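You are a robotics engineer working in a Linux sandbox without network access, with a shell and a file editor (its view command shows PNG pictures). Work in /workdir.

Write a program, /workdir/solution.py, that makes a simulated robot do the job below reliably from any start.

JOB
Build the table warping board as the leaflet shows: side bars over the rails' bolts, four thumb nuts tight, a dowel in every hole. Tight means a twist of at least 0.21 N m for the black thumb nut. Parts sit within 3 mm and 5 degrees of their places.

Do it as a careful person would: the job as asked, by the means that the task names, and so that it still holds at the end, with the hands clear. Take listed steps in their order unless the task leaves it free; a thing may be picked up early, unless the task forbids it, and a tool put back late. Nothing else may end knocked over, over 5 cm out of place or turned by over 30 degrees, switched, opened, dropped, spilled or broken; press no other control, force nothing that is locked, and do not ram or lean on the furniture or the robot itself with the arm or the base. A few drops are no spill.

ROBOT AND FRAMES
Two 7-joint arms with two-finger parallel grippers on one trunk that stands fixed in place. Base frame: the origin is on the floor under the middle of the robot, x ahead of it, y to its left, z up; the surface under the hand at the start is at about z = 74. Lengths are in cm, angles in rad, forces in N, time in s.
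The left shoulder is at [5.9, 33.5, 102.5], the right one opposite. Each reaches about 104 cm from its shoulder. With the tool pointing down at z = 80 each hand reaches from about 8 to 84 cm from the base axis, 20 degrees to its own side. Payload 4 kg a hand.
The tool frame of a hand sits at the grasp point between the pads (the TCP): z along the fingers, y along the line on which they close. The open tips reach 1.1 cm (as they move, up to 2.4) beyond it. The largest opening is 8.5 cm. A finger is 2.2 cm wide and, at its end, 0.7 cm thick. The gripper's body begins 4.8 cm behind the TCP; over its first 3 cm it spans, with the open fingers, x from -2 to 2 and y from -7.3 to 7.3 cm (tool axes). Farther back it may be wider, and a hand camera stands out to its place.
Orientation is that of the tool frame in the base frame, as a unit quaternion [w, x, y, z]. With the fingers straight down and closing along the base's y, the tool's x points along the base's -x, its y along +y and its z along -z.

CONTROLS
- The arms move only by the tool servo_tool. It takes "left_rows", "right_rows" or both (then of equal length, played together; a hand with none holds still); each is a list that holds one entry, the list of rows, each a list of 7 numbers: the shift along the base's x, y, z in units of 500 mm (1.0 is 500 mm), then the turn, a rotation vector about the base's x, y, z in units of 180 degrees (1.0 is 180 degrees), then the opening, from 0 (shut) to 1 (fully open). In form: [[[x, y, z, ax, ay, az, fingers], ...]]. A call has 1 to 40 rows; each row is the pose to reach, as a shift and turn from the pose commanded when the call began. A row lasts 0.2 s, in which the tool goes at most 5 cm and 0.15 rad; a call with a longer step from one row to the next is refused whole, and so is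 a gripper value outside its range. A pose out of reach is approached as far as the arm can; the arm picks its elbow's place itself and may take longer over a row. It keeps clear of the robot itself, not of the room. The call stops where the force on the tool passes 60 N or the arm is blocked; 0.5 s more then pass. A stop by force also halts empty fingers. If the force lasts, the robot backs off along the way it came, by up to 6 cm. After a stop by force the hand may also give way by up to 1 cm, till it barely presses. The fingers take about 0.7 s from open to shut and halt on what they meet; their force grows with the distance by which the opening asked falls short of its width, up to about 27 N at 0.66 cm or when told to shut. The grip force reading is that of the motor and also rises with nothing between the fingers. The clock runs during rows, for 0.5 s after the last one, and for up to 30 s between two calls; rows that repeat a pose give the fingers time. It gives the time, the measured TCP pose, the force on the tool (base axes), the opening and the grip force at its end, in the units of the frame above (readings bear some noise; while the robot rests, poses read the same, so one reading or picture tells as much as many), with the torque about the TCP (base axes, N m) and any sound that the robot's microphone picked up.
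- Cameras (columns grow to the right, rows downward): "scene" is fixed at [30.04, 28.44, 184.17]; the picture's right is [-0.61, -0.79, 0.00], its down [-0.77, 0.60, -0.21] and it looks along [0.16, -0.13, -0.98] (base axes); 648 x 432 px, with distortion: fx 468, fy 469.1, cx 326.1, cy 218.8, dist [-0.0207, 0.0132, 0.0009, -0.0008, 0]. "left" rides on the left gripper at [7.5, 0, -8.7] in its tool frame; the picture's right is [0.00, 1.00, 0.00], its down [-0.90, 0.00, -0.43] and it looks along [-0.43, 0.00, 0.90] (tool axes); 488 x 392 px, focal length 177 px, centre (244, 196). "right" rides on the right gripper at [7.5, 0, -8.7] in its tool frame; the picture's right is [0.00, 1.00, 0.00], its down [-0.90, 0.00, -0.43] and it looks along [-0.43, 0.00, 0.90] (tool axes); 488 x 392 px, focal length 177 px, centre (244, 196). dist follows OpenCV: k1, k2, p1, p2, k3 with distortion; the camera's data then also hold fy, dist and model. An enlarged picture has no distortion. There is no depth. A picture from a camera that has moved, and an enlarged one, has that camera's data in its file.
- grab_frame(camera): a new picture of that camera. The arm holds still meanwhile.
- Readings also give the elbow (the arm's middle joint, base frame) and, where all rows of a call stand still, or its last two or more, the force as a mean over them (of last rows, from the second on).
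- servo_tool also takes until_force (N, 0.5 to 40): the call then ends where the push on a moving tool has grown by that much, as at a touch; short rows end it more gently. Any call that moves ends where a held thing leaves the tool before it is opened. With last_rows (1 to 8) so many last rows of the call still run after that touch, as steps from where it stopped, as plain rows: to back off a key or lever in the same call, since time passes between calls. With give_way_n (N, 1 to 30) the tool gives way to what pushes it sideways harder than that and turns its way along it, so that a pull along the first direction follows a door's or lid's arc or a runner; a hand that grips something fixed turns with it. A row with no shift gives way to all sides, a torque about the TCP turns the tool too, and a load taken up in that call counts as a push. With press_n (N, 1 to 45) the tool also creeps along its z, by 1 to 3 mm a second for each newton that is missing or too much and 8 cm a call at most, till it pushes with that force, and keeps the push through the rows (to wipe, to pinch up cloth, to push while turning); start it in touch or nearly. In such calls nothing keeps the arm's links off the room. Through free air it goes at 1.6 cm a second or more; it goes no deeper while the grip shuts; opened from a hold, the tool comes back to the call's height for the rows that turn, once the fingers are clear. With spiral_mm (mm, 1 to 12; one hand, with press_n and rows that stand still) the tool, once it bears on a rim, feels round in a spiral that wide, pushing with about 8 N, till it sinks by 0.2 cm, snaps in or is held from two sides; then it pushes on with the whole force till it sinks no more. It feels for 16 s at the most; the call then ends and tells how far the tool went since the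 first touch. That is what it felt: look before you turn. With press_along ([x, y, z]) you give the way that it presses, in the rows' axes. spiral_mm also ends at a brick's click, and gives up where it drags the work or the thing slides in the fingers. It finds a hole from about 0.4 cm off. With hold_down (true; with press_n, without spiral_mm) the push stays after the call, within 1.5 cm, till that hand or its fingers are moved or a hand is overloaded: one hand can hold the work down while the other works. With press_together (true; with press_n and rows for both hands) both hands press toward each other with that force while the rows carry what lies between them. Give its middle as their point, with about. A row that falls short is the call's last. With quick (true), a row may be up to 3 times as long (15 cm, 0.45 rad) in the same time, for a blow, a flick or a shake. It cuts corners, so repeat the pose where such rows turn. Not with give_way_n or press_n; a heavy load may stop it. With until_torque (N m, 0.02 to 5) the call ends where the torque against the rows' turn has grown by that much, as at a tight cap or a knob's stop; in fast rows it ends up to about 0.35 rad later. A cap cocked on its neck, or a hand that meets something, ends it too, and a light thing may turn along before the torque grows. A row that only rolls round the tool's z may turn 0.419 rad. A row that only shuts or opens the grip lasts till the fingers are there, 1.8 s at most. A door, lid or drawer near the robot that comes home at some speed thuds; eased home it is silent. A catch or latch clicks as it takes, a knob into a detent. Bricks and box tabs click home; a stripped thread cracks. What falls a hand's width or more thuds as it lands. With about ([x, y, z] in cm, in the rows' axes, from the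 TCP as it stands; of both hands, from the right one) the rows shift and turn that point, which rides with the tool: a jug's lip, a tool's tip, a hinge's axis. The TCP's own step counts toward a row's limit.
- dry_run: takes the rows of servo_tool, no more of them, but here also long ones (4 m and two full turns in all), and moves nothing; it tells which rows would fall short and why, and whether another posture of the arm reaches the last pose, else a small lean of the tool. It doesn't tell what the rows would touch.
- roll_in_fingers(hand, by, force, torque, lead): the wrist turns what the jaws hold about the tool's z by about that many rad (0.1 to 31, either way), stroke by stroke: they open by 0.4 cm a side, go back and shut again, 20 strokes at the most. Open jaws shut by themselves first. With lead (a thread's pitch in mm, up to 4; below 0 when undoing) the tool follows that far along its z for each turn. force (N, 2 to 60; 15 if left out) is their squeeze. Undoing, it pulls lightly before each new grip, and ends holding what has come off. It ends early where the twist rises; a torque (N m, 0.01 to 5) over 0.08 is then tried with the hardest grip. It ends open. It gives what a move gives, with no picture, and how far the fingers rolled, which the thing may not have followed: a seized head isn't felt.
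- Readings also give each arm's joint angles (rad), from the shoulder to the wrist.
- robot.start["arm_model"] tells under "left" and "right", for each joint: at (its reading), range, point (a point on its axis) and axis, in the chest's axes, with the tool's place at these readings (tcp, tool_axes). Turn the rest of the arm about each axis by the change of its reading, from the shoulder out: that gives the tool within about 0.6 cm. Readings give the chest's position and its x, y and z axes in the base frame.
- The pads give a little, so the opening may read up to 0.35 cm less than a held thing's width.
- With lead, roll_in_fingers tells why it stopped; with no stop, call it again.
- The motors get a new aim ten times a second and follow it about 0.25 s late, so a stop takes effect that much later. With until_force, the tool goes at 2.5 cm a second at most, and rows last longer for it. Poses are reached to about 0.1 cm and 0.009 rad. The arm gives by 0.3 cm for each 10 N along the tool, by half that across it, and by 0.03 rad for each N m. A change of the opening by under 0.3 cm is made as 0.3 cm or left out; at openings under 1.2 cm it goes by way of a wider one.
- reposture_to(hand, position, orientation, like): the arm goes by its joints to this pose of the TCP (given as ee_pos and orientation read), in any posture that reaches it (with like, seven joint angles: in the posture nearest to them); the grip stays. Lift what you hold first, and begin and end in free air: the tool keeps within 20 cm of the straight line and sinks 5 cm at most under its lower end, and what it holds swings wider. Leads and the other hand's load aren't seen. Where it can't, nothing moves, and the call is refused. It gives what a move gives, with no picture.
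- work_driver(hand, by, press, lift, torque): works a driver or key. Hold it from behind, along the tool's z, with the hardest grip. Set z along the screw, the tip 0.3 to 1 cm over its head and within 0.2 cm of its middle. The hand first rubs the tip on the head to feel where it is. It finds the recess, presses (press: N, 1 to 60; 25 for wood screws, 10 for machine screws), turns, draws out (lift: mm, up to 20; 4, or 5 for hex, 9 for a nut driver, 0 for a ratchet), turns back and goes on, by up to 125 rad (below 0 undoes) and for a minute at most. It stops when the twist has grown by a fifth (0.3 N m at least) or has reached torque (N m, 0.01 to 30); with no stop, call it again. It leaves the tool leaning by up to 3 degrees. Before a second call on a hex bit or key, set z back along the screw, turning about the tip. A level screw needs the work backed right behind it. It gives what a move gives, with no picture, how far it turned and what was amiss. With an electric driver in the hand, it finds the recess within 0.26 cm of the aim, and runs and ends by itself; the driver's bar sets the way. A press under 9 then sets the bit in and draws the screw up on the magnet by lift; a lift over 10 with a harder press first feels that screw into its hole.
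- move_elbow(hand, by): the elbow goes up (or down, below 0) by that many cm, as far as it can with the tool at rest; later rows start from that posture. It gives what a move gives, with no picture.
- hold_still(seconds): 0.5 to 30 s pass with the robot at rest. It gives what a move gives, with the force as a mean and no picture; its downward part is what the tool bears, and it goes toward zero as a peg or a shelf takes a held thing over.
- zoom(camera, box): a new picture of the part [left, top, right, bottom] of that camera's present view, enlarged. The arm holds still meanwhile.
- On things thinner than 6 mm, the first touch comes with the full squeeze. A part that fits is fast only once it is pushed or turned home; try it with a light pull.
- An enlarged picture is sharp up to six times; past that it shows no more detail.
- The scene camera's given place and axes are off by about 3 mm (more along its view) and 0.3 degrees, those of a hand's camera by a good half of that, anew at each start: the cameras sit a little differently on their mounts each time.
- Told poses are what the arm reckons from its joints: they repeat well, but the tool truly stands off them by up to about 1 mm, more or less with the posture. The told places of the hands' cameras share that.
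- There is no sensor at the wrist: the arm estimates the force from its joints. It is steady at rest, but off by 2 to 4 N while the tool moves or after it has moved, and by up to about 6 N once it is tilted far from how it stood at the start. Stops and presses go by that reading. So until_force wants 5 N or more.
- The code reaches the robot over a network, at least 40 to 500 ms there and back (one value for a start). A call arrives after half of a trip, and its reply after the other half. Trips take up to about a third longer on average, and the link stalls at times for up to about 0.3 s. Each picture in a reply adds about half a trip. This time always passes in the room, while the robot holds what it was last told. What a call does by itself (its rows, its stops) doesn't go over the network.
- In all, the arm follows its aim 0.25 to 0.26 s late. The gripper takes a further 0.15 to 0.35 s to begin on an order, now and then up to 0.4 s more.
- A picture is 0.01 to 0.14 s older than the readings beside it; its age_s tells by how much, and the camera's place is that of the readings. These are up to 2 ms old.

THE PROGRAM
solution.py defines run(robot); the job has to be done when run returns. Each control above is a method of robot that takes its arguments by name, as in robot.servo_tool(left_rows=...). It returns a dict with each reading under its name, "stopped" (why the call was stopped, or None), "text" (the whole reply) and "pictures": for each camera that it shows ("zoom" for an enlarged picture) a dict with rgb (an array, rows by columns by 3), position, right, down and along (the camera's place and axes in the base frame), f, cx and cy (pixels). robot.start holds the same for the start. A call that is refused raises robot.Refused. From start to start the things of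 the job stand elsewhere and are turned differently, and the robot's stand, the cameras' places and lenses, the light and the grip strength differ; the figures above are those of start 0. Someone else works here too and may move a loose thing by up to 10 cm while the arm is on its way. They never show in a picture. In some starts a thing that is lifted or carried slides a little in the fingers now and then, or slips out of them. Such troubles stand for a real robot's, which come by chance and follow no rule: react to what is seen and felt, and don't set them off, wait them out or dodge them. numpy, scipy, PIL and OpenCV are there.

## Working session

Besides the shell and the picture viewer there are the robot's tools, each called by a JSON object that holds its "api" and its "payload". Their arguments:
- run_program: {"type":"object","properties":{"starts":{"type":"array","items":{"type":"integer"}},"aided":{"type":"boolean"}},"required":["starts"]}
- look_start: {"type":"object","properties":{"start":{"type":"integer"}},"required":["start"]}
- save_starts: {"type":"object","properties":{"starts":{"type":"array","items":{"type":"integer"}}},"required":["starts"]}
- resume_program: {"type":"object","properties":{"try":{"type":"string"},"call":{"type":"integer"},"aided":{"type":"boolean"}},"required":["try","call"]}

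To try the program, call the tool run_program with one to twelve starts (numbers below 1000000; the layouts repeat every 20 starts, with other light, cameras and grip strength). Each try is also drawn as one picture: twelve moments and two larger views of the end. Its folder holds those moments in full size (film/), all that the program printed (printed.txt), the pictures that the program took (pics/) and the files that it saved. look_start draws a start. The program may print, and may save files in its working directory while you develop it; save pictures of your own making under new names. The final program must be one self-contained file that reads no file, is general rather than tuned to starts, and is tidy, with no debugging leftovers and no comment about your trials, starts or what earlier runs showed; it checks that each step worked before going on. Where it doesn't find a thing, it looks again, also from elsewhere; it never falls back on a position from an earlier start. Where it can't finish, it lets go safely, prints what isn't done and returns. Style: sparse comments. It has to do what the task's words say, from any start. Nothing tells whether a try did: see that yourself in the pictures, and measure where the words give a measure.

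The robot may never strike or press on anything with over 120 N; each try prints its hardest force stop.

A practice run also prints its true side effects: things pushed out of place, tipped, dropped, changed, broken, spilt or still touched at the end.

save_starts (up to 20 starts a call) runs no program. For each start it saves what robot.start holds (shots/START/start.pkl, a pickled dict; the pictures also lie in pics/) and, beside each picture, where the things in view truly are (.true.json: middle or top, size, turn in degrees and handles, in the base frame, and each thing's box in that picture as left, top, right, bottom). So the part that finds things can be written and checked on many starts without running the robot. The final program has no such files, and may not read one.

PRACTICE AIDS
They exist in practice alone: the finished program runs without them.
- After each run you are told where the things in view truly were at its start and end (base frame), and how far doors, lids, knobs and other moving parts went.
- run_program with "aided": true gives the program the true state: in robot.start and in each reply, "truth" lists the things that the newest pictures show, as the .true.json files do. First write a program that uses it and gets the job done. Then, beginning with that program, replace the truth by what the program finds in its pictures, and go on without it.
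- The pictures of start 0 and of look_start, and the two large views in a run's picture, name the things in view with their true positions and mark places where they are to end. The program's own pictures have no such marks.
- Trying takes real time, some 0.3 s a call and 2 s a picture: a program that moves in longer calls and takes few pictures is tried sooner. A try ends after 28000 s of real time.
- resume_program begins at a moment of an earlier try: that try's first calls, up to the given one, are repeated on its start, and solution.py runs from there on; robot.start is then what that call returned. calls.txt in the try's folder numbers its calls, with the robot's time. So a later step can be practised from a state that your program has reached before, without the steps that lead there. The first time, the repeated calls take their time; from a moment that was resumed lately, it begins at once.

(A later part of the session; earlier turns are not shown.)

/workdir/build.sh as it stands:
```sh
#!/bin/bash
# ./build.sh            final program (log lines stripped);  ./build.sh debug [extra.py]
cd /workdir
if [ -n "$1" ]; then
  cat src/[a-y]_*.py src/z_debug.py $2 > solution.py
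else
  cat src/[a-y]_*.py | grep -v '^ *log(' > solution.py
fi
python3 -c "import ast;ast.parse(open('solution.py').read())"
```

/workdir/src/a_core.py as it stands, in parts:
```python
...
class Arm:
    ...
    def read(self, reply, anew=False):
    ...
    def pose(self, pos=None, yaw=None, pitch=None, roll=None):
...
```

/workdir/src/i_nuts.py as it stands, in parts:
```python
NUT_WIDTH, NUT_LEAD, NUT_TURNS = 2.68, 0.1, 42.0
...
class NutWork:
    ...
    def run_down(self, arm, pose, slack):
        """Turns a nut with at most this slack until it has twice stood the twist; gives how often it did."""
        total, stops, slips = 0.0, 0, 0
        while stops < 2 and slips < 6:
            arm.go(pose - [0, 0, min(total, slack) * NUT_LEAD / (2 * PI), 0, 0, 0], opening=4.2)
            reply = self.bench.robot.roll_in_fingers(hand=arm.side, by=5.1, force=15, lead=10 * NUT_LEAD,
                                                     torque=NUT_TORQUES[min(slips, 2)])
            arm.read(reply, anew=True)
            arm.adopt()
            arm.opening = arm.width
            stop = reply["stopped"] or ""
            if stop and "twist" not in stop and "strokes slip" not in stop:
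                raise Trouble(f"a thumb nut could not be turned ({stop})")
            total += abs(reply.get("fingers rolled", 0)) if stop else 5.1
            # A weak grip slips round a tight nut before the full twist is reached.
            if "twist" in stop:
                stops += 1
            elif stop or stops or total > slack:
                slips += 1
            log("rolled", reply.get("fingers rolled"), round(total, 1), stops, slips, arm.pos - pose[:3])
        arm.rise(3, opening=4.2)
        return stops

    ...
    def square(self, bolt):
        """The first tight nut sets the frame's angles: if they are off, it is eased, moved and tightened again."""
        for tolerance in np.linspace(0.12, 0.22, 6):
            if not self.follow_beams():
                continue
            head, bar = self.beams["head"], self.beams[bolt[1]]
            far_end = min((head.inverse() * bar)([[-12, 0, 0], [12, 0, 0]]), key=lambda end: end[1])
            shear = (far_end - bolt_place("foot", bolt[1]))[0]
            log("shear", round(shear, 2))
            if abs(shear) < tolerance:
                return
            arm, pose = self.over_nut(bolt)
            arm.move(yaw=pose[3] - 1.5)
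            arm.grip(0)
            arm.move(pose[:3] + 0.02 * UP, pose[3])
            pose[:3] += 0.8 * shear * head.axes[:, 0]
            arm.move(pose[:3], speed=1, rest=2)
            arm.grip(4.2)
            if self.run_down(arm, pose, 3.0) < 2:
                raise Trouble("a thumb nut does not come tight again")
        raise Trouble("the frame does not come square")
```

View /workdir/tmp/m.png

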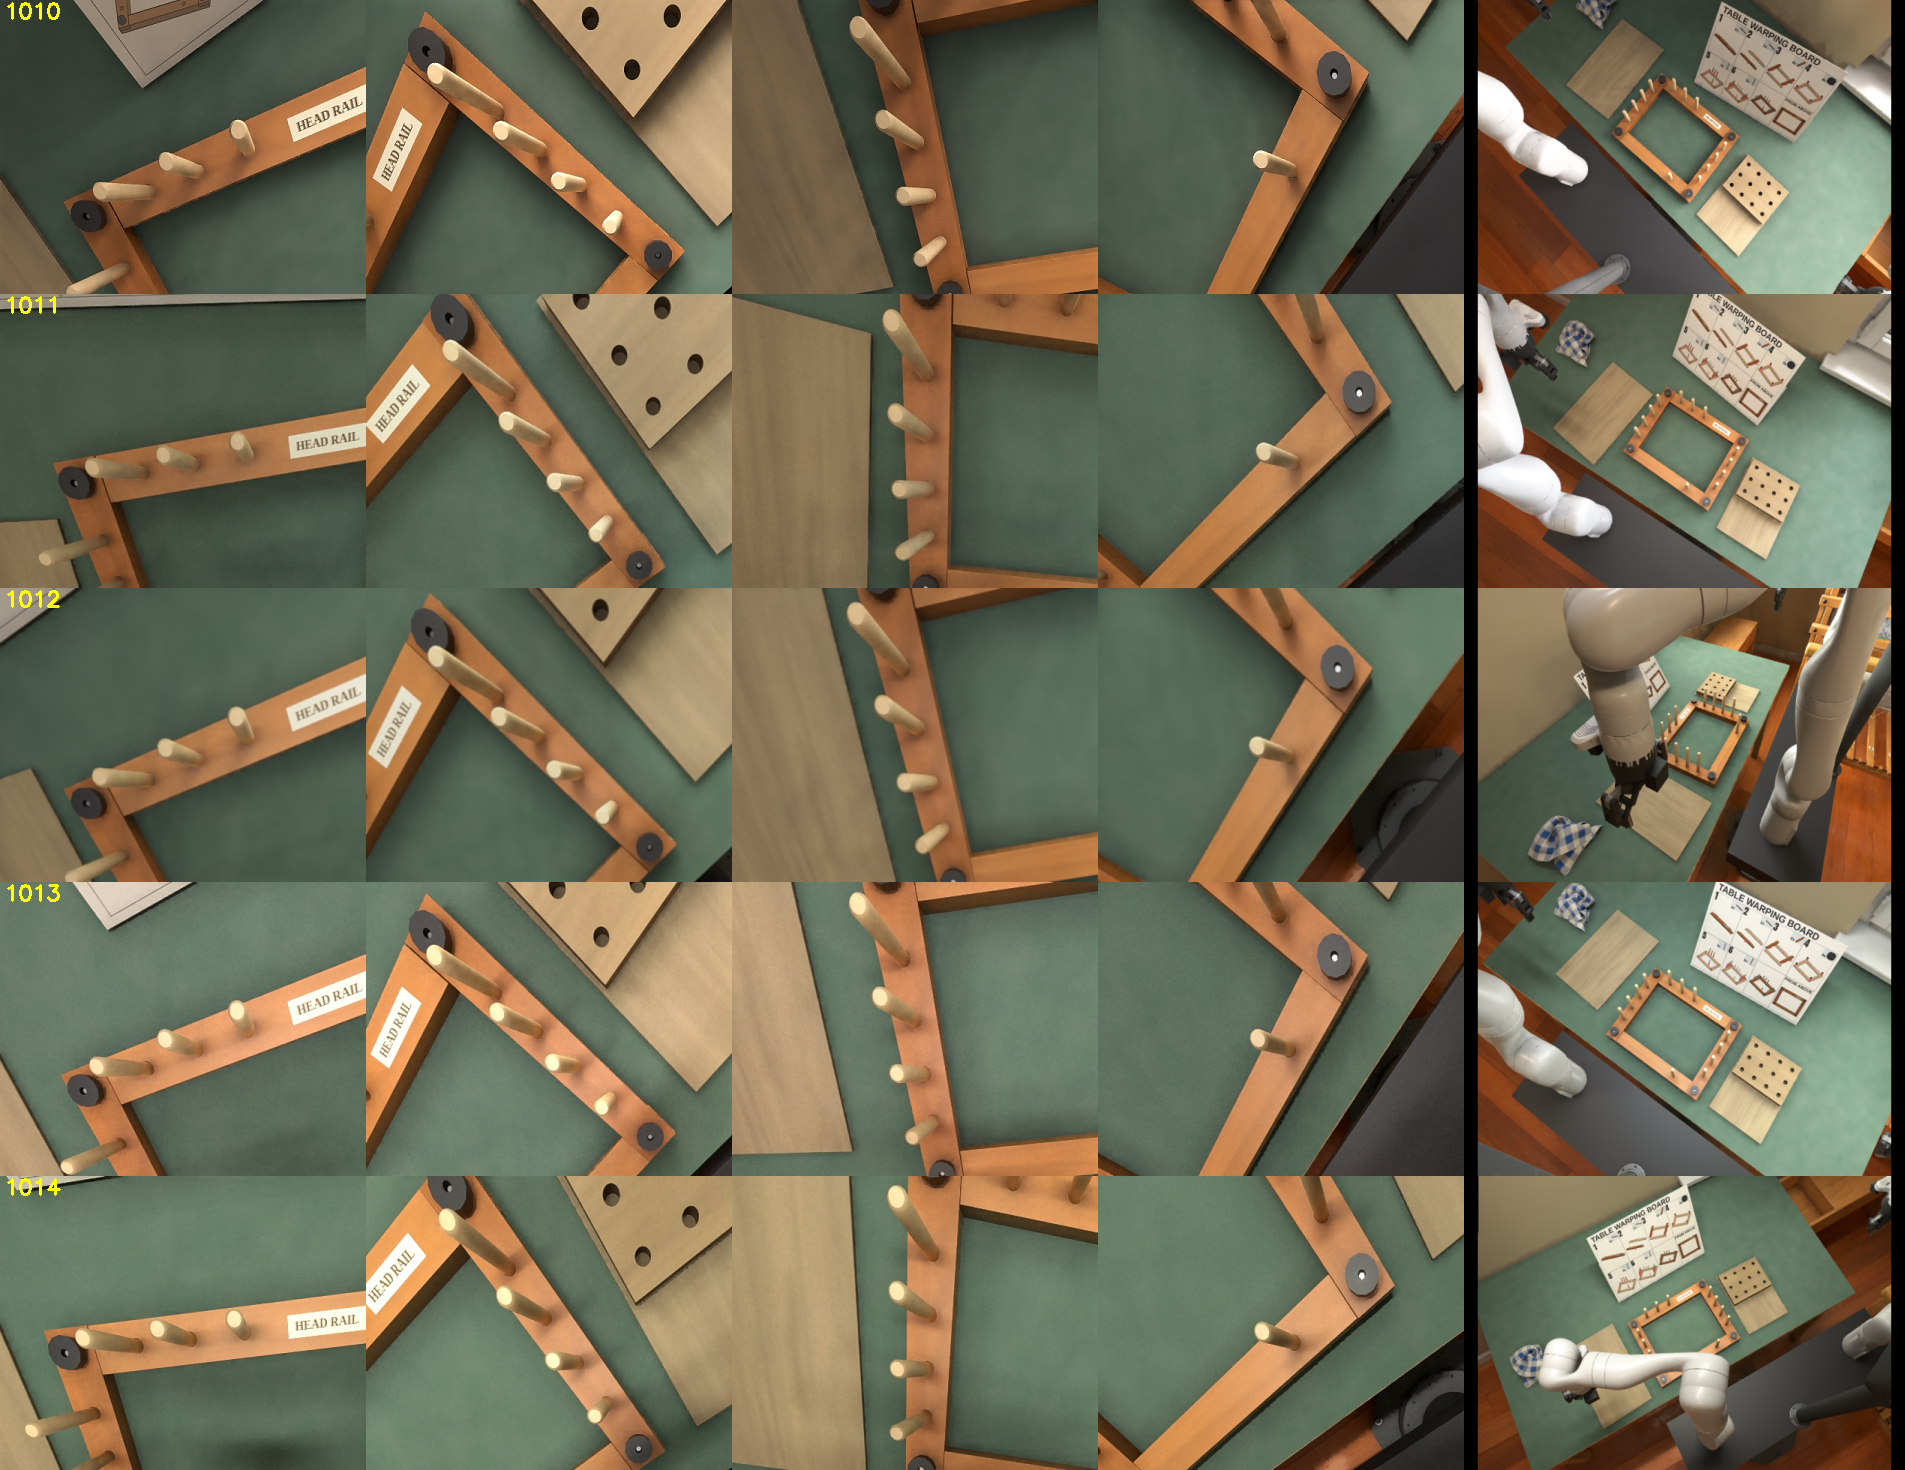

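View /workdir/tmp/m2.png

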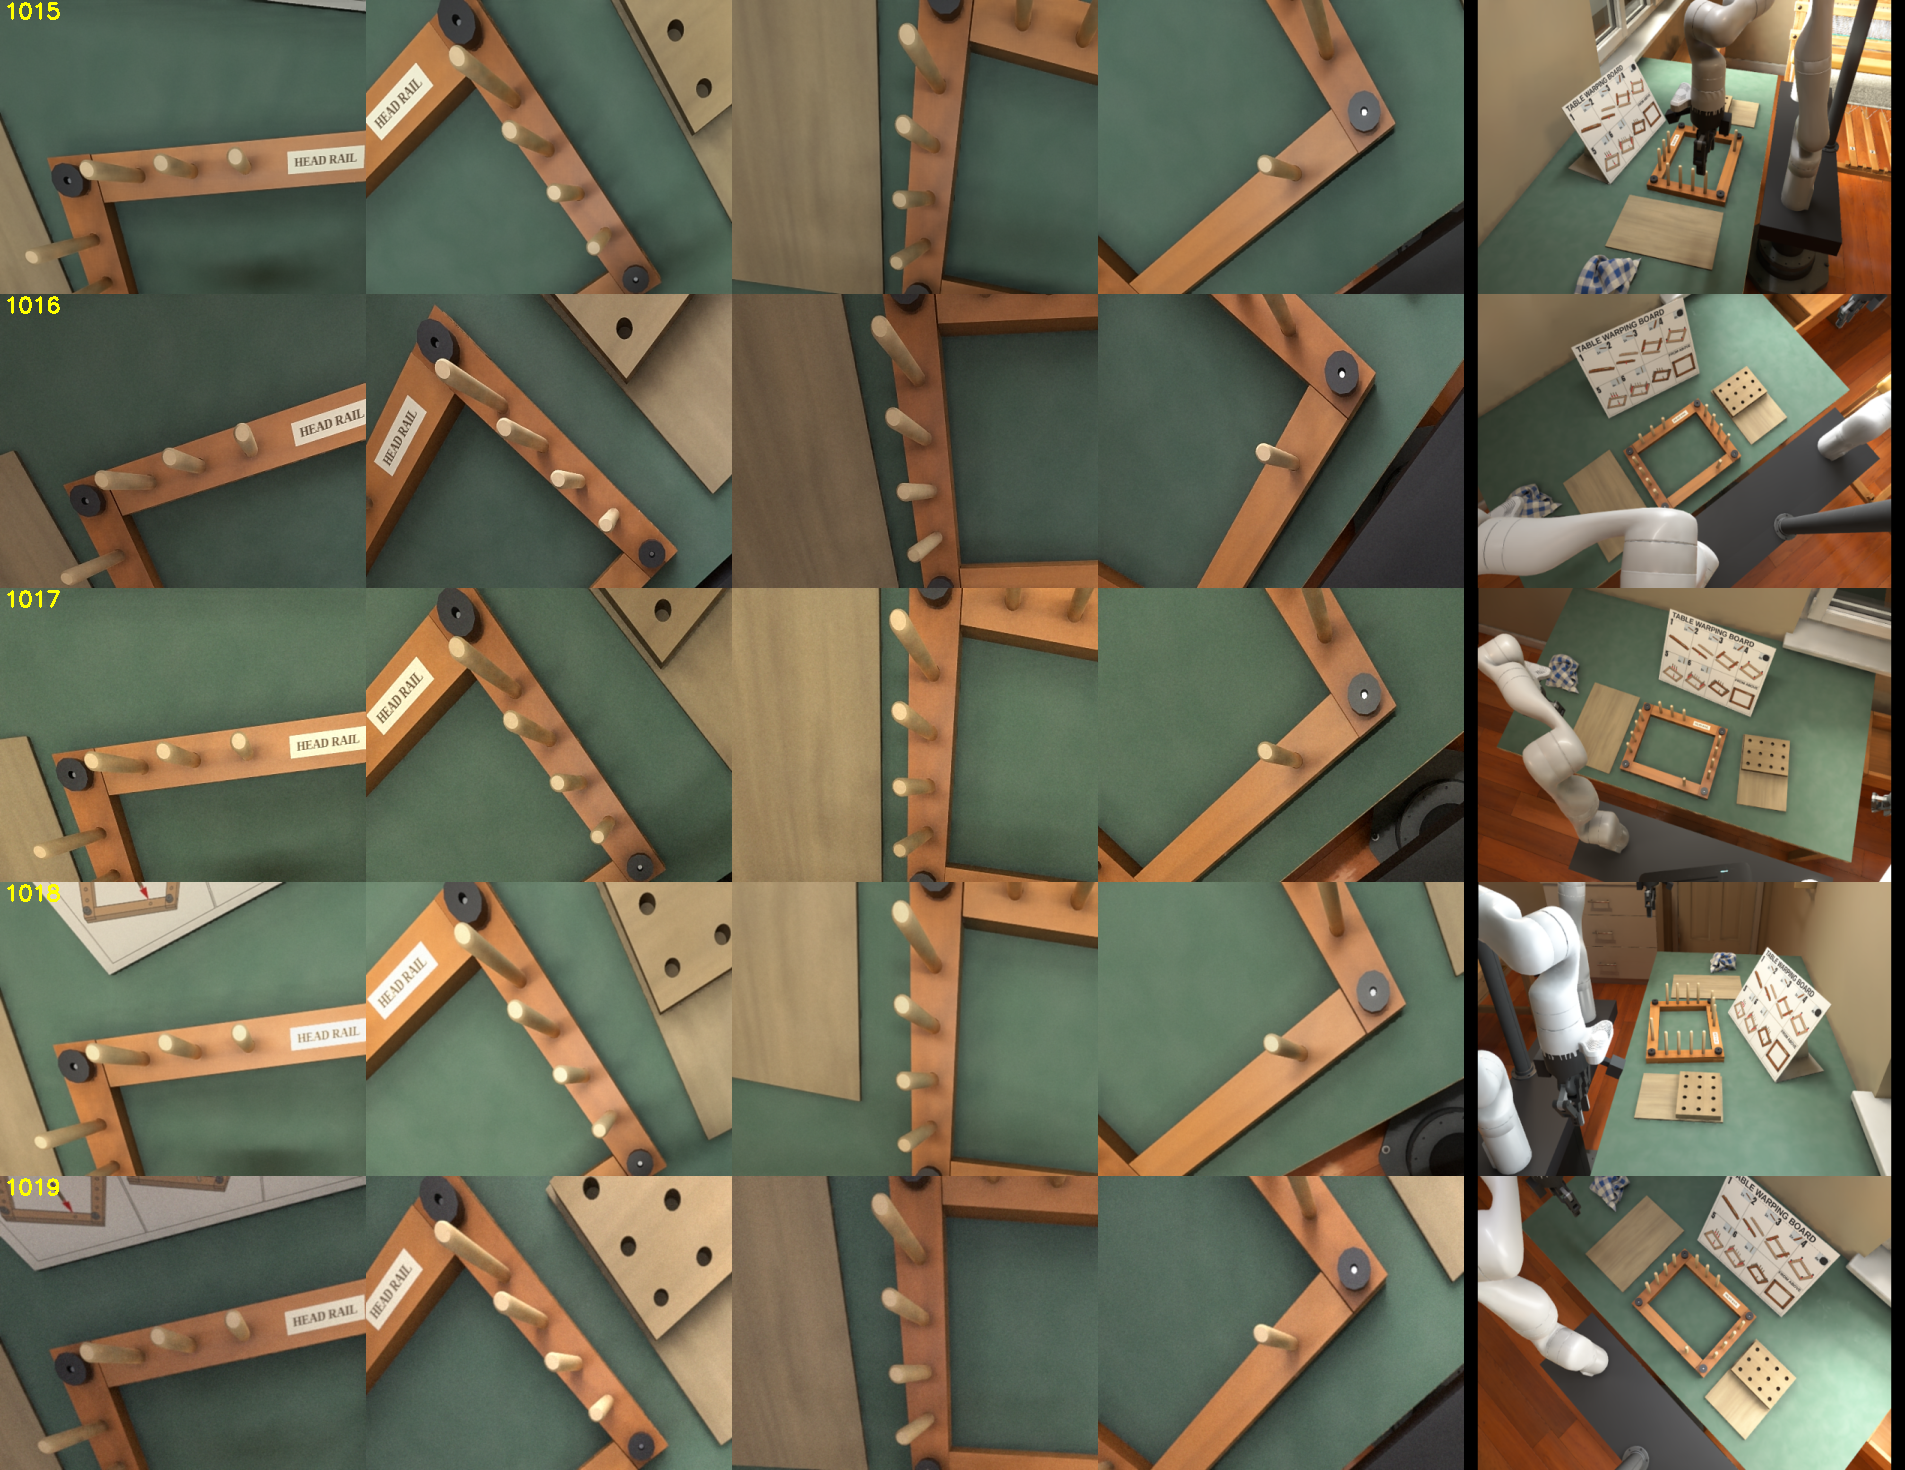

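```bash
cd /workdir && python3 - <<'E'
p='src/i_nuts.py'; s=open(p).read()
s=s.replace('''            reply = self.bench.robot.roll_in_fingers(hand=arm.side, by=5.1, force=15, lead=10 * NUT_LEAD,
''','''            turn = 1.5 if stops else 5.1
            reply = self.bench.robot.roll_in_fingers(hand=arm.side, by=turn, force=15, lead=10 * NUT_LEAD,
''')
s=s.replace('''if stop else 5.1
            # A weak''','''if stop else turn
            # A weak''')
s=s.replace('''        for tolerance in np.linspace(0.12, 0.22, 6):
''','''        shift = 0.0
        for tolerance in np.linspace(0.1, 0.2, 12):
''')
s=s.replace('''            pose[:3] += 0.8 * shear * head.axes[:, 0]
''','''            # The play in the joints may swallow a small shift.
            shift = 0.8 * shear + 0.5 * shift * (shift * shear > 0)
            pose[:3] += shift * head.axes[:, 0]
''')
open(p,'w').write(s)
E
diff bak/src_058/i_nuts.py src/i_nuts.py; cat src/d_nuts.py src/e_dowels.py | head -300
```

```text
287c287,288
<             reply = self.bench.robot.roll_in_fingers(hand=arm.side, by=5.1, force=15, lead=10 * NUT_LEAD,
---
>             turn = 1.5 if stops else 5.1
>             reply = self.bench.robot.roll_in_fingers(hand=arm.side, by=turn, force=15, lead=10 * NUT_LEAD,
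295c296
<             total += abs(reply.get("fingers rolled", 0)) if stop else 5.1
---
>             total += abs(reply.get("fingers rolled", 0)) if stop else turn
319c320,321
<         for tolerance in np.linspace(0.12, 0.22, 6):
---
>         shift = 0.0
>         for tolerance in np.linspace(0.1, 0.2, 12):
332c334,336
<             pose[:3] += 0.8 * shear * head.axes[:, 0]
---
>             # The play in the joints may swallow a small shift.
>             shift = 0.8 * shear + 0.5 * shift * (shift * shear > 0)
>             pose[:3] += shift * head.axes[:, 0]


# A nut is a disc on a boss; its pose is that of the disc's free face, which is on top when it is upright.
NUT_RADIUS, NUT_SIDE, BOSS_RADIUS, NUT_HEIGHT, NUT_BORE = 1.365, 1.1, 0.8, 1.5, 0.34
NUT_MIDDLE = -NUT_SIDE / 2 * UP
NUT_RINGS = [radius * circle(int(12 + 27 * radius)) - depth * UP for radius, depth in (
    (NUT_RADIUS, 0), (NUT_RADIUS, NUT_SIDE), (NUT_BORE, 0), (NUT_BORE, NUT_HEIGHT),
    (BOSS_RADIUS, NUT_SIDE), (BOSS_RADIUS, NUT_HEIGHT))]


def bare_table(view, points, blur):
    """Whether the picture has the table's colour at the points."""
    green, red = (feature(blurred(view.rgb, 1.5)[::3, ::3]) for feature in (greenness, redness))
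    table = (green > 0.22) & (red < 0.03)
    green, red = (np.median(green[table]), np.median(red[table])) if table.mean() > 0.02 else (0.4, -0.18)
    rgb = view.sample(points, blurred(view.rgb, blur))
    return (greenness(rgb) > 0.55 * green) & (redness(rgb) < min(red + 0.17, 0.06))


def spot_nuts(view, z):
    """Grey discs, flat or on edge, that differ from their ground on all sides, likeliest first."""
    step = 0.2
    grid, cells = view.patch(z, step), plane_grid(np.zeros(3), 1.2, step)
    rgb = view.sample(grid, blurred(view.rgb, max(view.f / 400, 0.5)))
    seen = np.isfinite(rgb[..., 0]) & view.in_front(grid)
    colours = tint(np.nan_to_num(rgb)).astype(np.float32)
    ground, seen_round = shifted_round(blurred(colours, 0.8), 2.0 / step, 16), shifted_round(seen, 2.0 / step, 16)

    def stands_out(mask):
        body = mean_under(colours, mask)
        uneven = np.sqrt(np.maximum(mean_under(colours ** 2, mask) - body ** 2, 0) @ [0.4, 1, 1])
        grey = (np.abs(body[..., 2]) < 0.8) & (np.abs(body[..., 1] - 0.2) < 1.4) & (body[..., 0] < np.log(170) / 0.25)
        light, red, green = np.moveaxis(ground - body, -1, 0)
        change = np.minimum(np.hypot(red, green) + np.clip(light, -1, 1.5) / 2, 2.5) * seen_round
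        lengthwise = np.maximum(change[:8], change[8:]).min(0)
        return grey * (np.minimum(np.sort(change, 0)[2:9].mean(0), lengthwise + 0.2) - 0.7 * uneven)

    strips = [np.all(np.abs(cells @ about_z(yaw)) < [1.1, 0.45, 1], -1) for yaw in np.arange(6) * PI / 6]
    score = np.maximum(stands_out(np.abs(apart(cells, [0, 0]) - 0.8) < 0.31),
                       0.8 * np.max([stands_out(strip) for strip in strips], 0))
    best = peaks(blurred(score * (ring_mean(seen, 0, 1.3 / step) > 0.99), 1.0), 0.5, 15)
    return grid[best], score[best]


def nut_edges(view, pose):
    """The edges of a nut that can be seen, past the fingers and the nut itself."""
    points, normals = outline(view, pose(np.vstack(NUT_RINGS[:2])), 0.2)
    for ring in NUT_RINGS:
        more, ways = outline(view, pose(ring), 0.2)
        new = cdist(more, points).min(1) > 0.2
        points, normals = np.vstack([points, more[new]]), np.vstack([normals, ways[new]])
    local = pose.inverse()(points)
    sight = normalised(pose.inverse()(view.origin) - local)
    x, y, z = np.moveaxis(local + np.geomspace(0.1, 2.5, 8)[:, None, None] * sight, -1, 0)
    hidden = (np.hypot(x, y) < np.where(z > -NUT_SIDE, NUT_RADIUS, BOSS_RADIUS) - 0.03) & (z < 0) & (z > -NUT_HEIGHT)
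    # The far side of the boss is as bright as the disc behind it.
    faint = (np.abs(apart(local, [0, 0]) - BOSS_RADIUS) < 0.05) & (np.sum((local * sight)[:, :2], 1) < 0.12)
    in_hand = (points - view.tcp) @ view.tool
    shown = ~hidden.any(0) & ~faint & ((np.abs(in_hand[:, 1]) < 1.1) | (in_hand[:, 2] > 3.2))
    return points[shown], normals[shown]


def fit_nut(views, pose, shift, tilt, reaches=(0.4, 0.2, 0.1)):
    """Refines the pose of a nut, given how far off it may be; also gives the share of it that shows."""
    freedom = np.r_[np.broadcast_to(shift, 3), np.broadcast_to(tilt, 2), 0.001]
    return fit_body(views, nut_edges, pose, freedom, reaches)


def fit_held_nut(view, pose):
    """The best fit for a nut in the fingers, where it may have slid or tipped."""
    fits = []
    for down, ahead in itertools.product((0, 0.3, -0.3, 0.6), (0, 0.3, -0.3)):
        start = Pose(pose.pos - down * UP + ahead * view.tool[:, 0], pose.axes)
        fits.append(fit_nut([view], start, (0.3, 0.1, 0.25), (0.01, 0.1), (0.2, 0.15, 0.1)))
        if fits[-1][1] > 0.93:
            break
    return max(fits, key=lambda fit: fit[1] - 0.2 * fit[0].tilt)


def nut_pose(middle, yaw, tilt):
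    return Pose(middle, Rotation.from_euler("ZY", [yaw, tilt]).as_matrix()) * Pose.flat(-NUT_MIDDLE, 0)


def spots_near(view, point):
    """Where a nut close to a point may have its top, likeliest first; the point itself comes last."""
    spots = spot_nuts(view, point[2])[0]
    return np.vstack([spots[apart(spots, point) < 2.5], point])


def fit_loose_nut(views, top):
    """The best fit for a nut that may lean, stand on its edge or lie upside down; its y axis is level."""
    sighted, fits = meeting_point(views, [spots_near(view, top)[0] for view in views]), []
    for tilts, ways in (((0, PI), 1), ((0.5, PI - 0.5), 6), ((PI / 2,), 12), ((1.0, PI - 1.0), 6)):
        starts = (sighted, top) if ways == 1 or apart(sighted, top) > 0.6 else (sighted,)
        for start, tilt, yaw in itertools.product(starts, tilts, np.arange(ways) * 2 * PI / ways):
            fits.append(fit_nut(views, nut_pose(start - 0.4 * UP, yaw, tilt), 0.5, 0.2))
        if max(share for _, share in fits) > 0.85:
            break
    nut, share = max(fits, key=lambda fit: fit[1])
    x, y, z = nut.axes[:, 2]
    tilt = np.arctan2(np.hypot(x, y), z)
    odd = wrap(tilt, PI / 2)
    return nut_pose(nut(NUT_MIDDLE), np.arctan2(y, x), tilt - odd * (abs(odd) < 0.1)), share


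def fit_bolt(view, point):
    """Where a bolt near this point comes out of its bar, and how clearly it shows (up to 1)."""
    skin = np.vstack([radius * circle(24) + height * UP for radius, height in ((0.3, 0), (0.3, 0.7), (0.215, 1.0))])
    points, normals = outline(view, point + skin, 0.08)
    red = redness(blurred(view.rgb, view.f / 600))
    gap = 0.05 * view.f / np.linalg.norm(view.origin - point) * normals
    for half, step in ((0.7, 0.07), (0.09, 0.015)):
        shifts = plane_grid(np.zeros(3), half, step).reshape(-1, 1, 3)
        pixels = view.project(points + shifts)
        rise = np.tanh((pick_pixels(red, pixels + gap) - pick_pixels(red, pixels - gap)) / 0.2).mean(1)
        point, points = (at + shifts[rise.argmax(), 0] for at in (point, points))
    return point, rise.max()


# A dowel is given by its two ends; the second is the one that is gripped, GRASP_DEPTH in from it.
DOWEL_LENGTH, DOWEL_RADIUS, GRASP_DEPTH, HOLE_DEPTH, RACK_FOOT = 11.0, 0.6, 1.5, 1.8, 0.8
DOWEL_COUNT, DOWEL_WEIGHTS = 12, np.array([0.5, 0.25, 0.25])
DOWEL_ENDS = np.array([GRASP_DEPTH - DOWEL_LENGTH, GRASP_DEPTH])[:, None] * UP
DOWEL_SKIN = np.vstack([radius * circle(36) + (GRASP_DEPTH - depth) * UP for radius, depth in (
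    (0.46, DOWEL_LENGTH), (DOWEL_RADIUS, DOWEL_LENGTH - 0.3), (DOWEL_RADIUS, 0.3), (0.46, 0))])


def dowel_pose(ends, across):
    """The pose at a dowel's grasp point, with z toward the gripped end and y across."""
    axis = normalised(ends[1] - ends[0])
    side = normalised(np.cross(across, axis))
    return Pose(ends[1] - GRASP_DEPTH * axis, np.c_[side, np.cross(axis, side), axis])


def upright(tops, length=DOWEL_LENGTH - HOLE_DEPTH):
    """The ends of standing dowels, as far as they are out of their holes."""
    return np.asarray(tops)[..., None, :] - [length * UP, 0 * UP]


def dowel_marks(view):
    """A lightness in which dowels stand out from what they lie on, and where the hue suits them."""
    rgb = blurred(view.rgb, max(view.f / 700, 0.6))
    hue = (redness(rgb) > -0.05) & (redness(rgb) < 0.38) & (greenness(rgb) < 0.28)
    return np.dstack([np.log(rgb @ [0.4, 0.2, 0.4] + 6), hue]).astype(np.float32)


def dowel_match(view, ends, gap):
    """For dowels between these ends (n x 2 x 3), how clearly their sides and each of their ends show (up to 1)."""
    marks = dowel_marks(view)

    def contrast(points, ways):
        inner, outer = (pick_pixels(marks, view.project(points + side * ways).reshape(len(ends), -1, 2))
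                        .reshape(*points.shape[:-1], 2) for side in (-gap, gap))
        return np.clip((inner[..., 0] - outer[..., 0]) / 0.15, -0.3, 1) * inner[..., 1]

    axes, sights = normalised(ends - ends[:, ::-1]), normalised(ends - view.origin)
    across = normalised(np.cross(axes[:, :1], sights[:, :1]))
    spine = np.linspace(ends[:, 0], ends[:, 1], 14, axis=1)[:, 1:-1]
    sides = np.minimum(*(contrast(spine + DOWEL_RADIUS * way, way) for way in (across, -across)))
    slant = np.sum(axes * sights, -1, keepdims=True)
    along, slant, across = normalised(axes - slant * sights)[:, :, None], np.abs(slant)[..., None], across[:, None]
    cos, sin = (wave(np.linspace(-1, 1, 7))[:, None] for wave in (np.cos, np.sin))
    rims = ends[:, :, None] + 0.48 * (cos * slant * along + sin * across)
    return np.c_[sides.mean(1), contrast(rims, normalised(cos * along + sin * slant * across)).mean(2)]


def dowel_scores(views, ends, gap):
    chunks = np.array_split(ends, len(ends) // 8000 + 1)
    return np.vstack([np.mean([dowel_match(view, chunk, gap) for view in views], 0) for chunk in chunks])


def fit_dowel(views, ends, shift, tilt, across=(0.6, 0.8, 0)):
    """Finds a dowel near these ends, given how far off its grasp point and its lean may be (y lies across).

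    Also tells how clearly its sides and ends show."""
    start, freedom = dowel_pose(ends, across), np.r_[np.broadcast_to(shift, 3), np.broadcast_to(tilt, 2), 0.001]
    change, draws = np.zeros(6), freedom * np.random.default_rng(0).normal(size=(3000, 6))
    for share, gap in ((1.3, 0.3), (0.6, 0.18), (0.3, 0.1)):
        trials = change + share * draws
        axes = Rotation.from_rotvec(trials[:, 3:]).apply(UP)
        scores = dowel_scores(views, start(trials[:, None, :3] + DOWEL_ENDS[:, 2:] * axes[:, None]), gap)
        change = trials[np.argmax(scores @ DOWEL_WEIGHTS - 0.005 * np.sum((trials / freedom) ** 2, 1))]
    pose, _ = fit_body(views, lambda view, at: outline(view, at(DOWEL_SKIN), 0.4), start, freedom, (0.15, 0.07), change)
    return pose(DOWEL_ENDS), np.maximum(dowel_scores(views, pose(DOWEL_ENDS)[None], 0.25)[0], 0)


def likeness(shown):
    """How surely a fit is a dowel; where the rest is plain, one end may be hidden or lie on something pale."""
    return max(shown.prod(), 0.55 * (shown[0] * shown[1:].max()) ** 2)


def fit_standing(view, top, leans=(0,)):
    """The ends of a dowel with its top near this point and its foot under that or so far aside; or None."""
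    aside, found = normalised(np.cross(UP, top - view.origin)), []
    shifts = plane_grid(np.zeros(3), 0.9, 0.03).reshape(-1, 1, 3)
    for lean in leans:
        ends = upright(top, DOWEL_LENGTH) + np.outer([lean, 0], aside)
        skin = dowel_pose(ends, aside)(DOWEL_SKIN)
        points, normals = map(np.vstack, zip(outline(view, skin[-36:], 0.1), outline(view, skin, 0.15)))
        upper = points[:, 2] > top[2] - 3
        scores = edge_agreement(view, view.project(points[upper] + shifts), normals[upper]).mean(1)
        found.append((scores.max() - 0.04 * abs(lean), ends + shifts[scores.argmax()]))
    score, ends = max(found, key=lambda entry: entry[0])
    log("top", ends[1] - top, score.round(2), "lean", apart(*ends).round(2))
    return ends if score > 0.55 else None


def fit_held_dowel(view, ends):
    """The ends of a dowel in the fingers, where it may have slid or swung, and how clearly it shows (up to 1)."""
    pose = dowel_pose(ends, view.tool[:, 1])
    for aside, slide, swing in ((0, 1.5, 0.3), (0.1, 0.15, 0.03), (0.03, 0.05, 0.01)):
        counts = (7, 11, 5, 11) if aside else (1, 51, 1, 101)
        spans = [np.linspace(-a, a, n) for a, n in zip((aside, slide, aside / 8, swing), counts)]
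        changes = np.array([(0, *change, 0) for change in itertools.product(*spans)])
        face, body = (outline(view, pose(skin), 0.13) for skin in (DOWEL_SKIN[-36:], DOWEL_SKIN))
        points, normals = map(np.vstack, zip(face, body))
        local, turns = pose.inverse()(points), Rotation.from_rotvec(changes[:, 3:]).as_matrix()
        agreement = edge_agreement(view, view.project(pose(changes[:, None, :3] + local @ turns.transpose(0, 2, 1))),
                                   normals)
        foot, top = local[:, 2] < DOWEL_SKIN[0, 2] + 0.35, local[:, 2] > GRASP_DEPTH - 0.35
        shown = np.stack([agreement[:, part].mean(1) for part in (foot, top, ~foot & ~top)], 1)
        best = np.argmax(shown.sum(1) - 0.1 * np.abs(changes[:, 2]) - np.abs(changes[:, 4]))
        pose = pose.nudged(changes[best])
    return pose(DOWEL_ENDS), shown[best, [0, 2]].min()


def stands_at(views, top):
    """Whether most of the pictures show an upright dowel with its top at this point."""
    seen = [(view, ends[1]) for view in views if (ends := fit_standing(view, top)) is not None]
    log("stands", len(seen), len(views), seen and meeting_point(*zip(*seen)) - top)
    return len(seen) > len(views) / 2 and np.linalg.norm(meeting_point(*zip(*seen)) - top) < 0.75


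def spot_standing_dowels(views, centre, half):
    """Tops at the height of the centre on which all the views agree, best first."""
    step = 0.2
    grid, scores = plane_grid(centre, half, step), []
    for view in views:
        light, hue = np.moveaxis(np.nan_to_num(view.sample(grid, dowel_marks(view))), -1, 0)
        rise = ring_mean(light, 0, 0.4 / step) - np.sort(shifted_round(light, 0.95 / step, 16), 0)[8:11].mean(0)
        body = dowel_scores([view], upright(grid.reshape(-1, 3)), 0.3) @ [0.4, 0.3, 0.3]
        scores.append((np.clip(rise / 0.2, -0.3, 1) * ring_mean(hue, 0, 0.4 / step) + body.reshape(hue.shape)) / 2)
    score = blurred((np.mean(scores, 0) + np.min(scores, 0)) / 2, 0.7)
    cells = peaks(score, 0.33, 19)
    log("tops", score[cells])
    return grid[cells]


def pale_ridges(view, centre, half):
    """Middles and directions of strips as wide as a dowel at the height of the centre, best first."""
    marks, found, ridges = dowel_marks(view), [], []
    for yaw in np.arange(0, PI, 0.08):
        grid = Pose.flat(centre, yaw)(plane_grid(np.zeros(3), half, 0.2))
        light, hue = np.moveaxis(np.nan_to_num(view.sample(grid, marks)), -1, 0)
        ridge = np.clip((light - np.maximum(np.roll(light, 5, 1), np.roll(light, -5, 1))) / 0.2, 0, 1) * hue
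        score = blurred(ndimage.uniform_filter1d(ridge, 45, 0), 1.5)
        cells = peaks(score, 0.25, (41, 7))
        found += [(value, point, yaw) for value, point in zip(score[cells], grid[cells])]
    for _, point, yaw in sorted(found, key=lambda entry: -entry[0]):
        if all(np.any(np.abs(other.inverse()(point)[:2]) > [6, 0.9]) for other in ridges):
            ridges.append(Pose.flat(point, yaw))
    return ridges


def spot_fallen_dowels(views, centre, half):
    """The ends of what looks like dowels that lie or lean around the centre, best first."""
    found, eye = [], views[0].origin
    slide, rise, slope = (values.reshape(-1, 1, 1) for values in np.meshgrid(
        np.arange(-3, 3.1, 0.5), np.arange(-1.2, 6, 0.3), np.arange(-1.2, 1.21, 0.06)))
    for ridge in pale_ridges(views[0], at_height(centre, TABLE + 1.8), half)[:30]:
        way, sight = ridge.axes[:, 0], (eye - ridge.pos) / (eye - ridge.pos)[2]
        axes = np.cos(slope) * way + np.sin(slope) * normalised(sight - sight @ way * way)
        trials = ridge.pos + slide * way + rise * sight + axes * [[-DOWEL_LENGTH / 2], [DOWEL_LENGTH / 2]]
        trials = trials[np.abs(trials[:, :, 2].min(1) - TABLE - 1.9) < 1.7]
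        scores = dowel_scores(views, trials, 0.4) @ DOWEL_WEIGHTS
        if scores.max() > 0.4:
            ends, shown = fit_dowel(views, trials[scores.argmax()], 0.3, 0.04)
            found.append((shown[0] * likeness(shown), ends))
    log("fallen?", sorted([round(score, 2) for score, _ in found])[::-1][:4])
    return [ends for score, ends in sorted(found, key=lambda entry: -entry[0]) if score > 0.12]
```

```bash
cd /workdir && ./build.sh d
```

```text
(no output)
```

{"api": "run_program", "payload": {"starts": [1013,1004,1018,1009], "aided": true}}

```text
start 1013: the program ran to its end; ended at 1918 s after 755 calls; force stops 0; side effects: none; picture: runs/061_start1013/film.png
truly, at the start (base frame, cm): head rail middle [50.5, 11.8, 75.7], turned -91.0 degrees; foot rail middle [45.0, 42.8, 76.3], turned -4.0 degrees; side bar middle [45.6, 49.8, 75.8], turned -94.0 degrees; side bar middle [46.1, 56.7, 75.8], turned -94.0 degrees; birch dowel middle [39.5, -10.7, 80.3], turned -90.0 degrees; birch dowel middle [39.5, -15.2, 80.3], turned -90.0 degrees; birch dowel middle [39.5, -19.7, 80.3], turned -90.0 degrees; birch dowel middle [39.5, -24.2, 80.3], turned -90.0 degrees; birch dowel middle [44.0, -10.7, 80.3], turned -90.0 degrees; birch dowel middle [44.0, -15.2, 80.3], turned -90.0 degrees; birch dowel middle [44.0, -19.7, 80.3], turned -90.0 degrees; birch dowel middle [44.0, -24.2, 80.3], turned -90.0 degrees; birch dowel middle [48.5, -10.7, 80.3], turned -90.0 degrees; birch dowel middle [48.5, -15.2, 80.3], turned -90.0 degrees; birch dowel middle [48.5, -19.7, 80.3], turned -90.0 degrees; birch dowel middle [48.5, -24.2, 80.3], turned -90.0 degrees
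truly, at the end (base frame, cm): head rail middle [49.4, 14.4, 75.7], turned -90.0 degrees; foot rail middle [25.5, 14.3, 75.7], turned -90.0 degrees; side bar middle [37.5, -1.6, 75.2], turned -90.0 degrees; side bar middle [37.5, 30.4, 75.2], turned -90.0 degrees; birch dowel middle [49.4, 14.4, 80.1], turned -76.0 degrees; birch dowel middle [25.4, 6.2, 80.1], turned -55.0 degrees; birch dowel middle [39.7, 30.4, 80.1], turned -37.0 degrees; birch dowel middle [30.9, -1.7, 80.1], turned -135.0 degrees; birch dowel middle [49.4, 19.4, 80.1], turned -70.0 degrees; birch dowel middle [30.9, 30.3, 80.1], turned -46.0 degrees; birch dowel middle [44.1, 30.4, 80.1], turned -40.0 degrees; birch dowel middle [39.7, -1.6, 80.1], turned -60.0 degrees; birch dowel middle [49.4, 24.5, 80.1], turned -56.0 degrees; birch dowel middle [35.3, 30.3, 80.1], turned -47.0 degrees; birch dowel middle [35.3, -1.7, 80.1], turned -60.0 degrees; birch dowel middle [44.1, -1.6, 80.1], turned -62.0 degrees

start 1004: the program ran to its end; ended at 2341 s after 801 calls; force stops 0; side effects: none; picture: runs/061_start1004/film.png
truly, at the start (base frame, cm): head rail middle [57.4, 14.1, 75.7], turned 79.0 degrees; foot rail middle [54.9, 41.4, 76.3], turned -1.0 degrees; side bar middle [55.1, 48.4, 75.8], turned -91.0 degrees; side bar middle [55.2, 55.4, 75.8], turned -91.0 degrees; birch dowel middle [49.5, -10.7, 80.3], turned -90.0 degrees; birch dowel middle [49.5, -15.2, 80.3], turned -90.0 degrees; birch dowel middle [49.5, -19.7, 80.3], turned -90.0 degrees; birch dowel middle [49.5, -24.2, 80.3], turned -90.0 degrees; birch dowel middle [54.0, -10.7, 80.3], turned -90.0 degrees; birch dowel middle [54.0, -15.2, 80.3], turned -90.0 degrees; birch dowel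 middle [54.0, -19.7, 80.3], turned -90.0 degrees; birch dowel middle [54.0, -24.2, 80.3], turned -90.0 degrees; birch dowel middle [58.5, -10.7, 80.3], turned -90.0 degrees; birch dowel middle [58.5, -15.2, 80.3], turned -90.0 degrees; birch dowel middle [58.5, -19.7, 80.3], turned -90.0 degrees; birch dowel middle [58.5, -24.2, 80.3], turned -90.0 degrees
truly, at the end (base frame, cm): head rail middle [57.6, 14.8, 75.7], turned -91.0 degrees; foot rail middle [33.6, 15.3, 75.7], turned -91.0 degrees; side bar middle [45.3, -0.9, 75.2], turned -91.0 degrees; side bar middle [45.9, 31.0, 75.2], turned -91.0 degrees; birch dowel middle [57.5, 14.8, 80.1], turned -65.0 degrees; birch dowel middle [33.4, 7.3, 80.1], turned -57.0 degrees; birch dowel middle [48.0, 31.0, 80.1], turned -42.0 degrees; birch dowel middle [38.6, -0.8, 80.1], turned -57.0 degrees; birch dowel middle [57.7, 19.7, 80.1], turned -62.0 degrees; birch dowel middle [39.2, 31.2, 80.1], turned 148.0 degrees; birch dowel middle [52.4, 30.9, 80.1], turned -33.0 degrees; birch dowel middle [47.4, -1.0, 80.1], turned -63.0 degrees; birch dowel middle [57.8, 24.8, 80.1], turned -67.0 degrees; birch dowel middle [43.6, 31.1, 80.1], turned -52.0 degrees; birch dowel middle [43.0, -0.9, 80.1], turned -63.0 degrees; birch dowel middle [51.8, -1.1, 80.1], turned -65.0 degrees

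start 1018: the program ran to its end; ended at 2140 s after 791 calls; force stops 0; side effects: none; picture: runs/061_start1018/film.png
truly, at the start (base frame, cm): head rail middle [60.0, 27.5, 75.7], turned -83.0 degrees; foot rail middle [57.0, 53.5, 76.3], turned 2.0 degrees; side bar middle [56.7, 60.5, 75.8], turned -88.0 degrees; side bar middle [56.5, 67.5, 75.8], turned -88.0 degrees; birch dowel middle [51.2, -0.9, 80.3], turned -89.0 degrees; birch dowel middle [51.2, -5.4, 80.3], turned -89.0 degrees; birch dowel middle [51.2, -9.9, 80.3], turned -89.0 degrees; birch dowel middle [51.3, -14.4, 80.3], turned -89.0 degrees; birch dowel middle [55.7, -0.9, 80.3], turned -89.0 degrees; birch dowel middle [55.7, -5.4, 80.3], turned -89.0 degrees; birch dowel middle [55.7, -9.9, 80.3], turned -89.0 degrees; birch dowel middle [55.8, -14.4, 80.3], turned -89.0 degrees; birch dowel middle [60.2, -0.8, 80.3], turned -89.0 degrees; birch dowel middle [60.2, -5.3, 80.3], turned -89.0 degrees; birch dowel middle [60.2, -9.8, 80.3], turned -89.0 degrees; birch dowel middle [60.3, -14.3, 80.3], turned -89.0 degrees
truly, at the end (base frame, cm): head rail middle [60.2, 26.3, 75.7], turned -86.0 degrees; foot rail middle [36.3, 24.6, 75.7], turned -86.0 degrees; side bar middle [47.1, 41.4, 75.2], turned -86.0 degrees; side bar middle [49.4, 9.6, 75.2], turned -86.0 degrees; birch dowel middle [60.1, 26.3, 80.1], turned -60.0 degrees; birch dowel middle [36.8, 16.6, 80.1], turned -63.0 degrees; birch dowel middle [49.3, 41.6, 80.1], turned -35.0 degrees; birch dowel middle [42.8, 9.0, 80.1], turned -63.0 degrees; birch dowel middle [59.8, 31.3, 80.1], turned -57.0 degrees; birch dowel middle [40.6, 40.9, 80.1], turned 168.0 degrees; birch dowel middle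 [53.7, 41.9, 80.1], turned -49.0 degrees; birch dowel middle [51.5, 9.7, 80.1], turned -67.0 degrees; birch dowel middle [59.4, 36.3, 80.1], turned -54.0 degrees; birch dowel middle [44.9, 41.2, 80.1], turned -44.0 degrees; birch dowel middle [47.2, 9.4, 80.1], turned -67.0 degrees; birch dowel middle [55.9, 10.0, 80.1], turned -67.0 degrees

start 1009: the program ran to its end; ended at 1864 s after 674 calls; force stops 0; side effects: none; picture: runs/061_start1009/film.png
truly, at the start (base frame, cm): head rail middle [59.5, 11.0, 75.7], turned -115.0 degrees; foot rail middle [48.0, 41.3, 76.3], turned -3.0 degrees; side bar middle [48.4, 48.3, 75.8], turned -93.0 degrees; side bar middle [48.7, 55.3, 75.8], turned -93.0 degrees; birch dowel middle [49.5, -10.8, 80.3], turned -90.0 degrees; birch dowel middle [49.5, -15.3, 80.3], turned -90.0 degrees; birch dowel middle [49.5, -19.8, 80.3], turned -90.0 degrees; birch dowel middle [49.5, -24.3, 80.3], turned -90.0 degrees; birch dowel middle [54.0, -10.8, 80.3], turned -90.0 degrees; birch dowel middle [54.0, -15.3, 80.3], turned -90.0 degrees; birch dowel middle [54.0, -19.8, 80.3], turned -90.0 degrees; birch dowel middle [54.0, -24.3, 80.3], turned -90.0 degrees; birch dowel middle [58.5, -10.8, 80.3], turned -90.0 degrees; birch dowel middle [58.5, -15.3, 80.3], turned -90.0 degrees; birch dowel middle [58.5, -19.8, 80.3], turned -90.0 degrees; birch dowel middle [58.5, -24.3, 80.3], turned -90.0 degrees
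truly, at the end (base frame, cm): head rail middle [59.2, 14.3, 75.7], turned -92.0 degrees; foot rail middle [35.3, 14.8, 75.7], turned -92.0 degrees; side bar middle [46.8, -1.4, 75.2], turned -91.0 degrees; side bar middle [47.7, 30.6, 75.2], turned -91.0 degrees; birch dowel middle [59.3, 19.3, 80.1], turned -59.0 degrees; birch dowel middle [35.1, 6.8, 80.1], turned -58.0 degrees; birch dowel middle [45.5, 30.7, 80.1], turned -42.0 degrees; birch dowel middle [40.1, -1.3, 80.1], turned -58.0 degrees; birch dowel middle [59.5, 24.3, 80.1], turned -58.0 degrees; birch dowel middle [59.2, 14.3, 80.1], turned -64.0 degrees; birch dowel middle [41.1, 30.7, 80.1], turned -44.0 degrees; birch dowel middle [48.9, -1.5, 80.1], turned -64.0 degrees; birch dowel middle [54.3, 30.4, 80.1], turned -55.0 degrees; birch dowel middle [49.9, 30.6, 80.1], turned -52.0 degrees; birch dowel middle [44.5, -1.4, 80.1], turned -62.0 degrees; black thumb nut middle [59.7, 30.3, 77.1], turned 79.0 degrees
```

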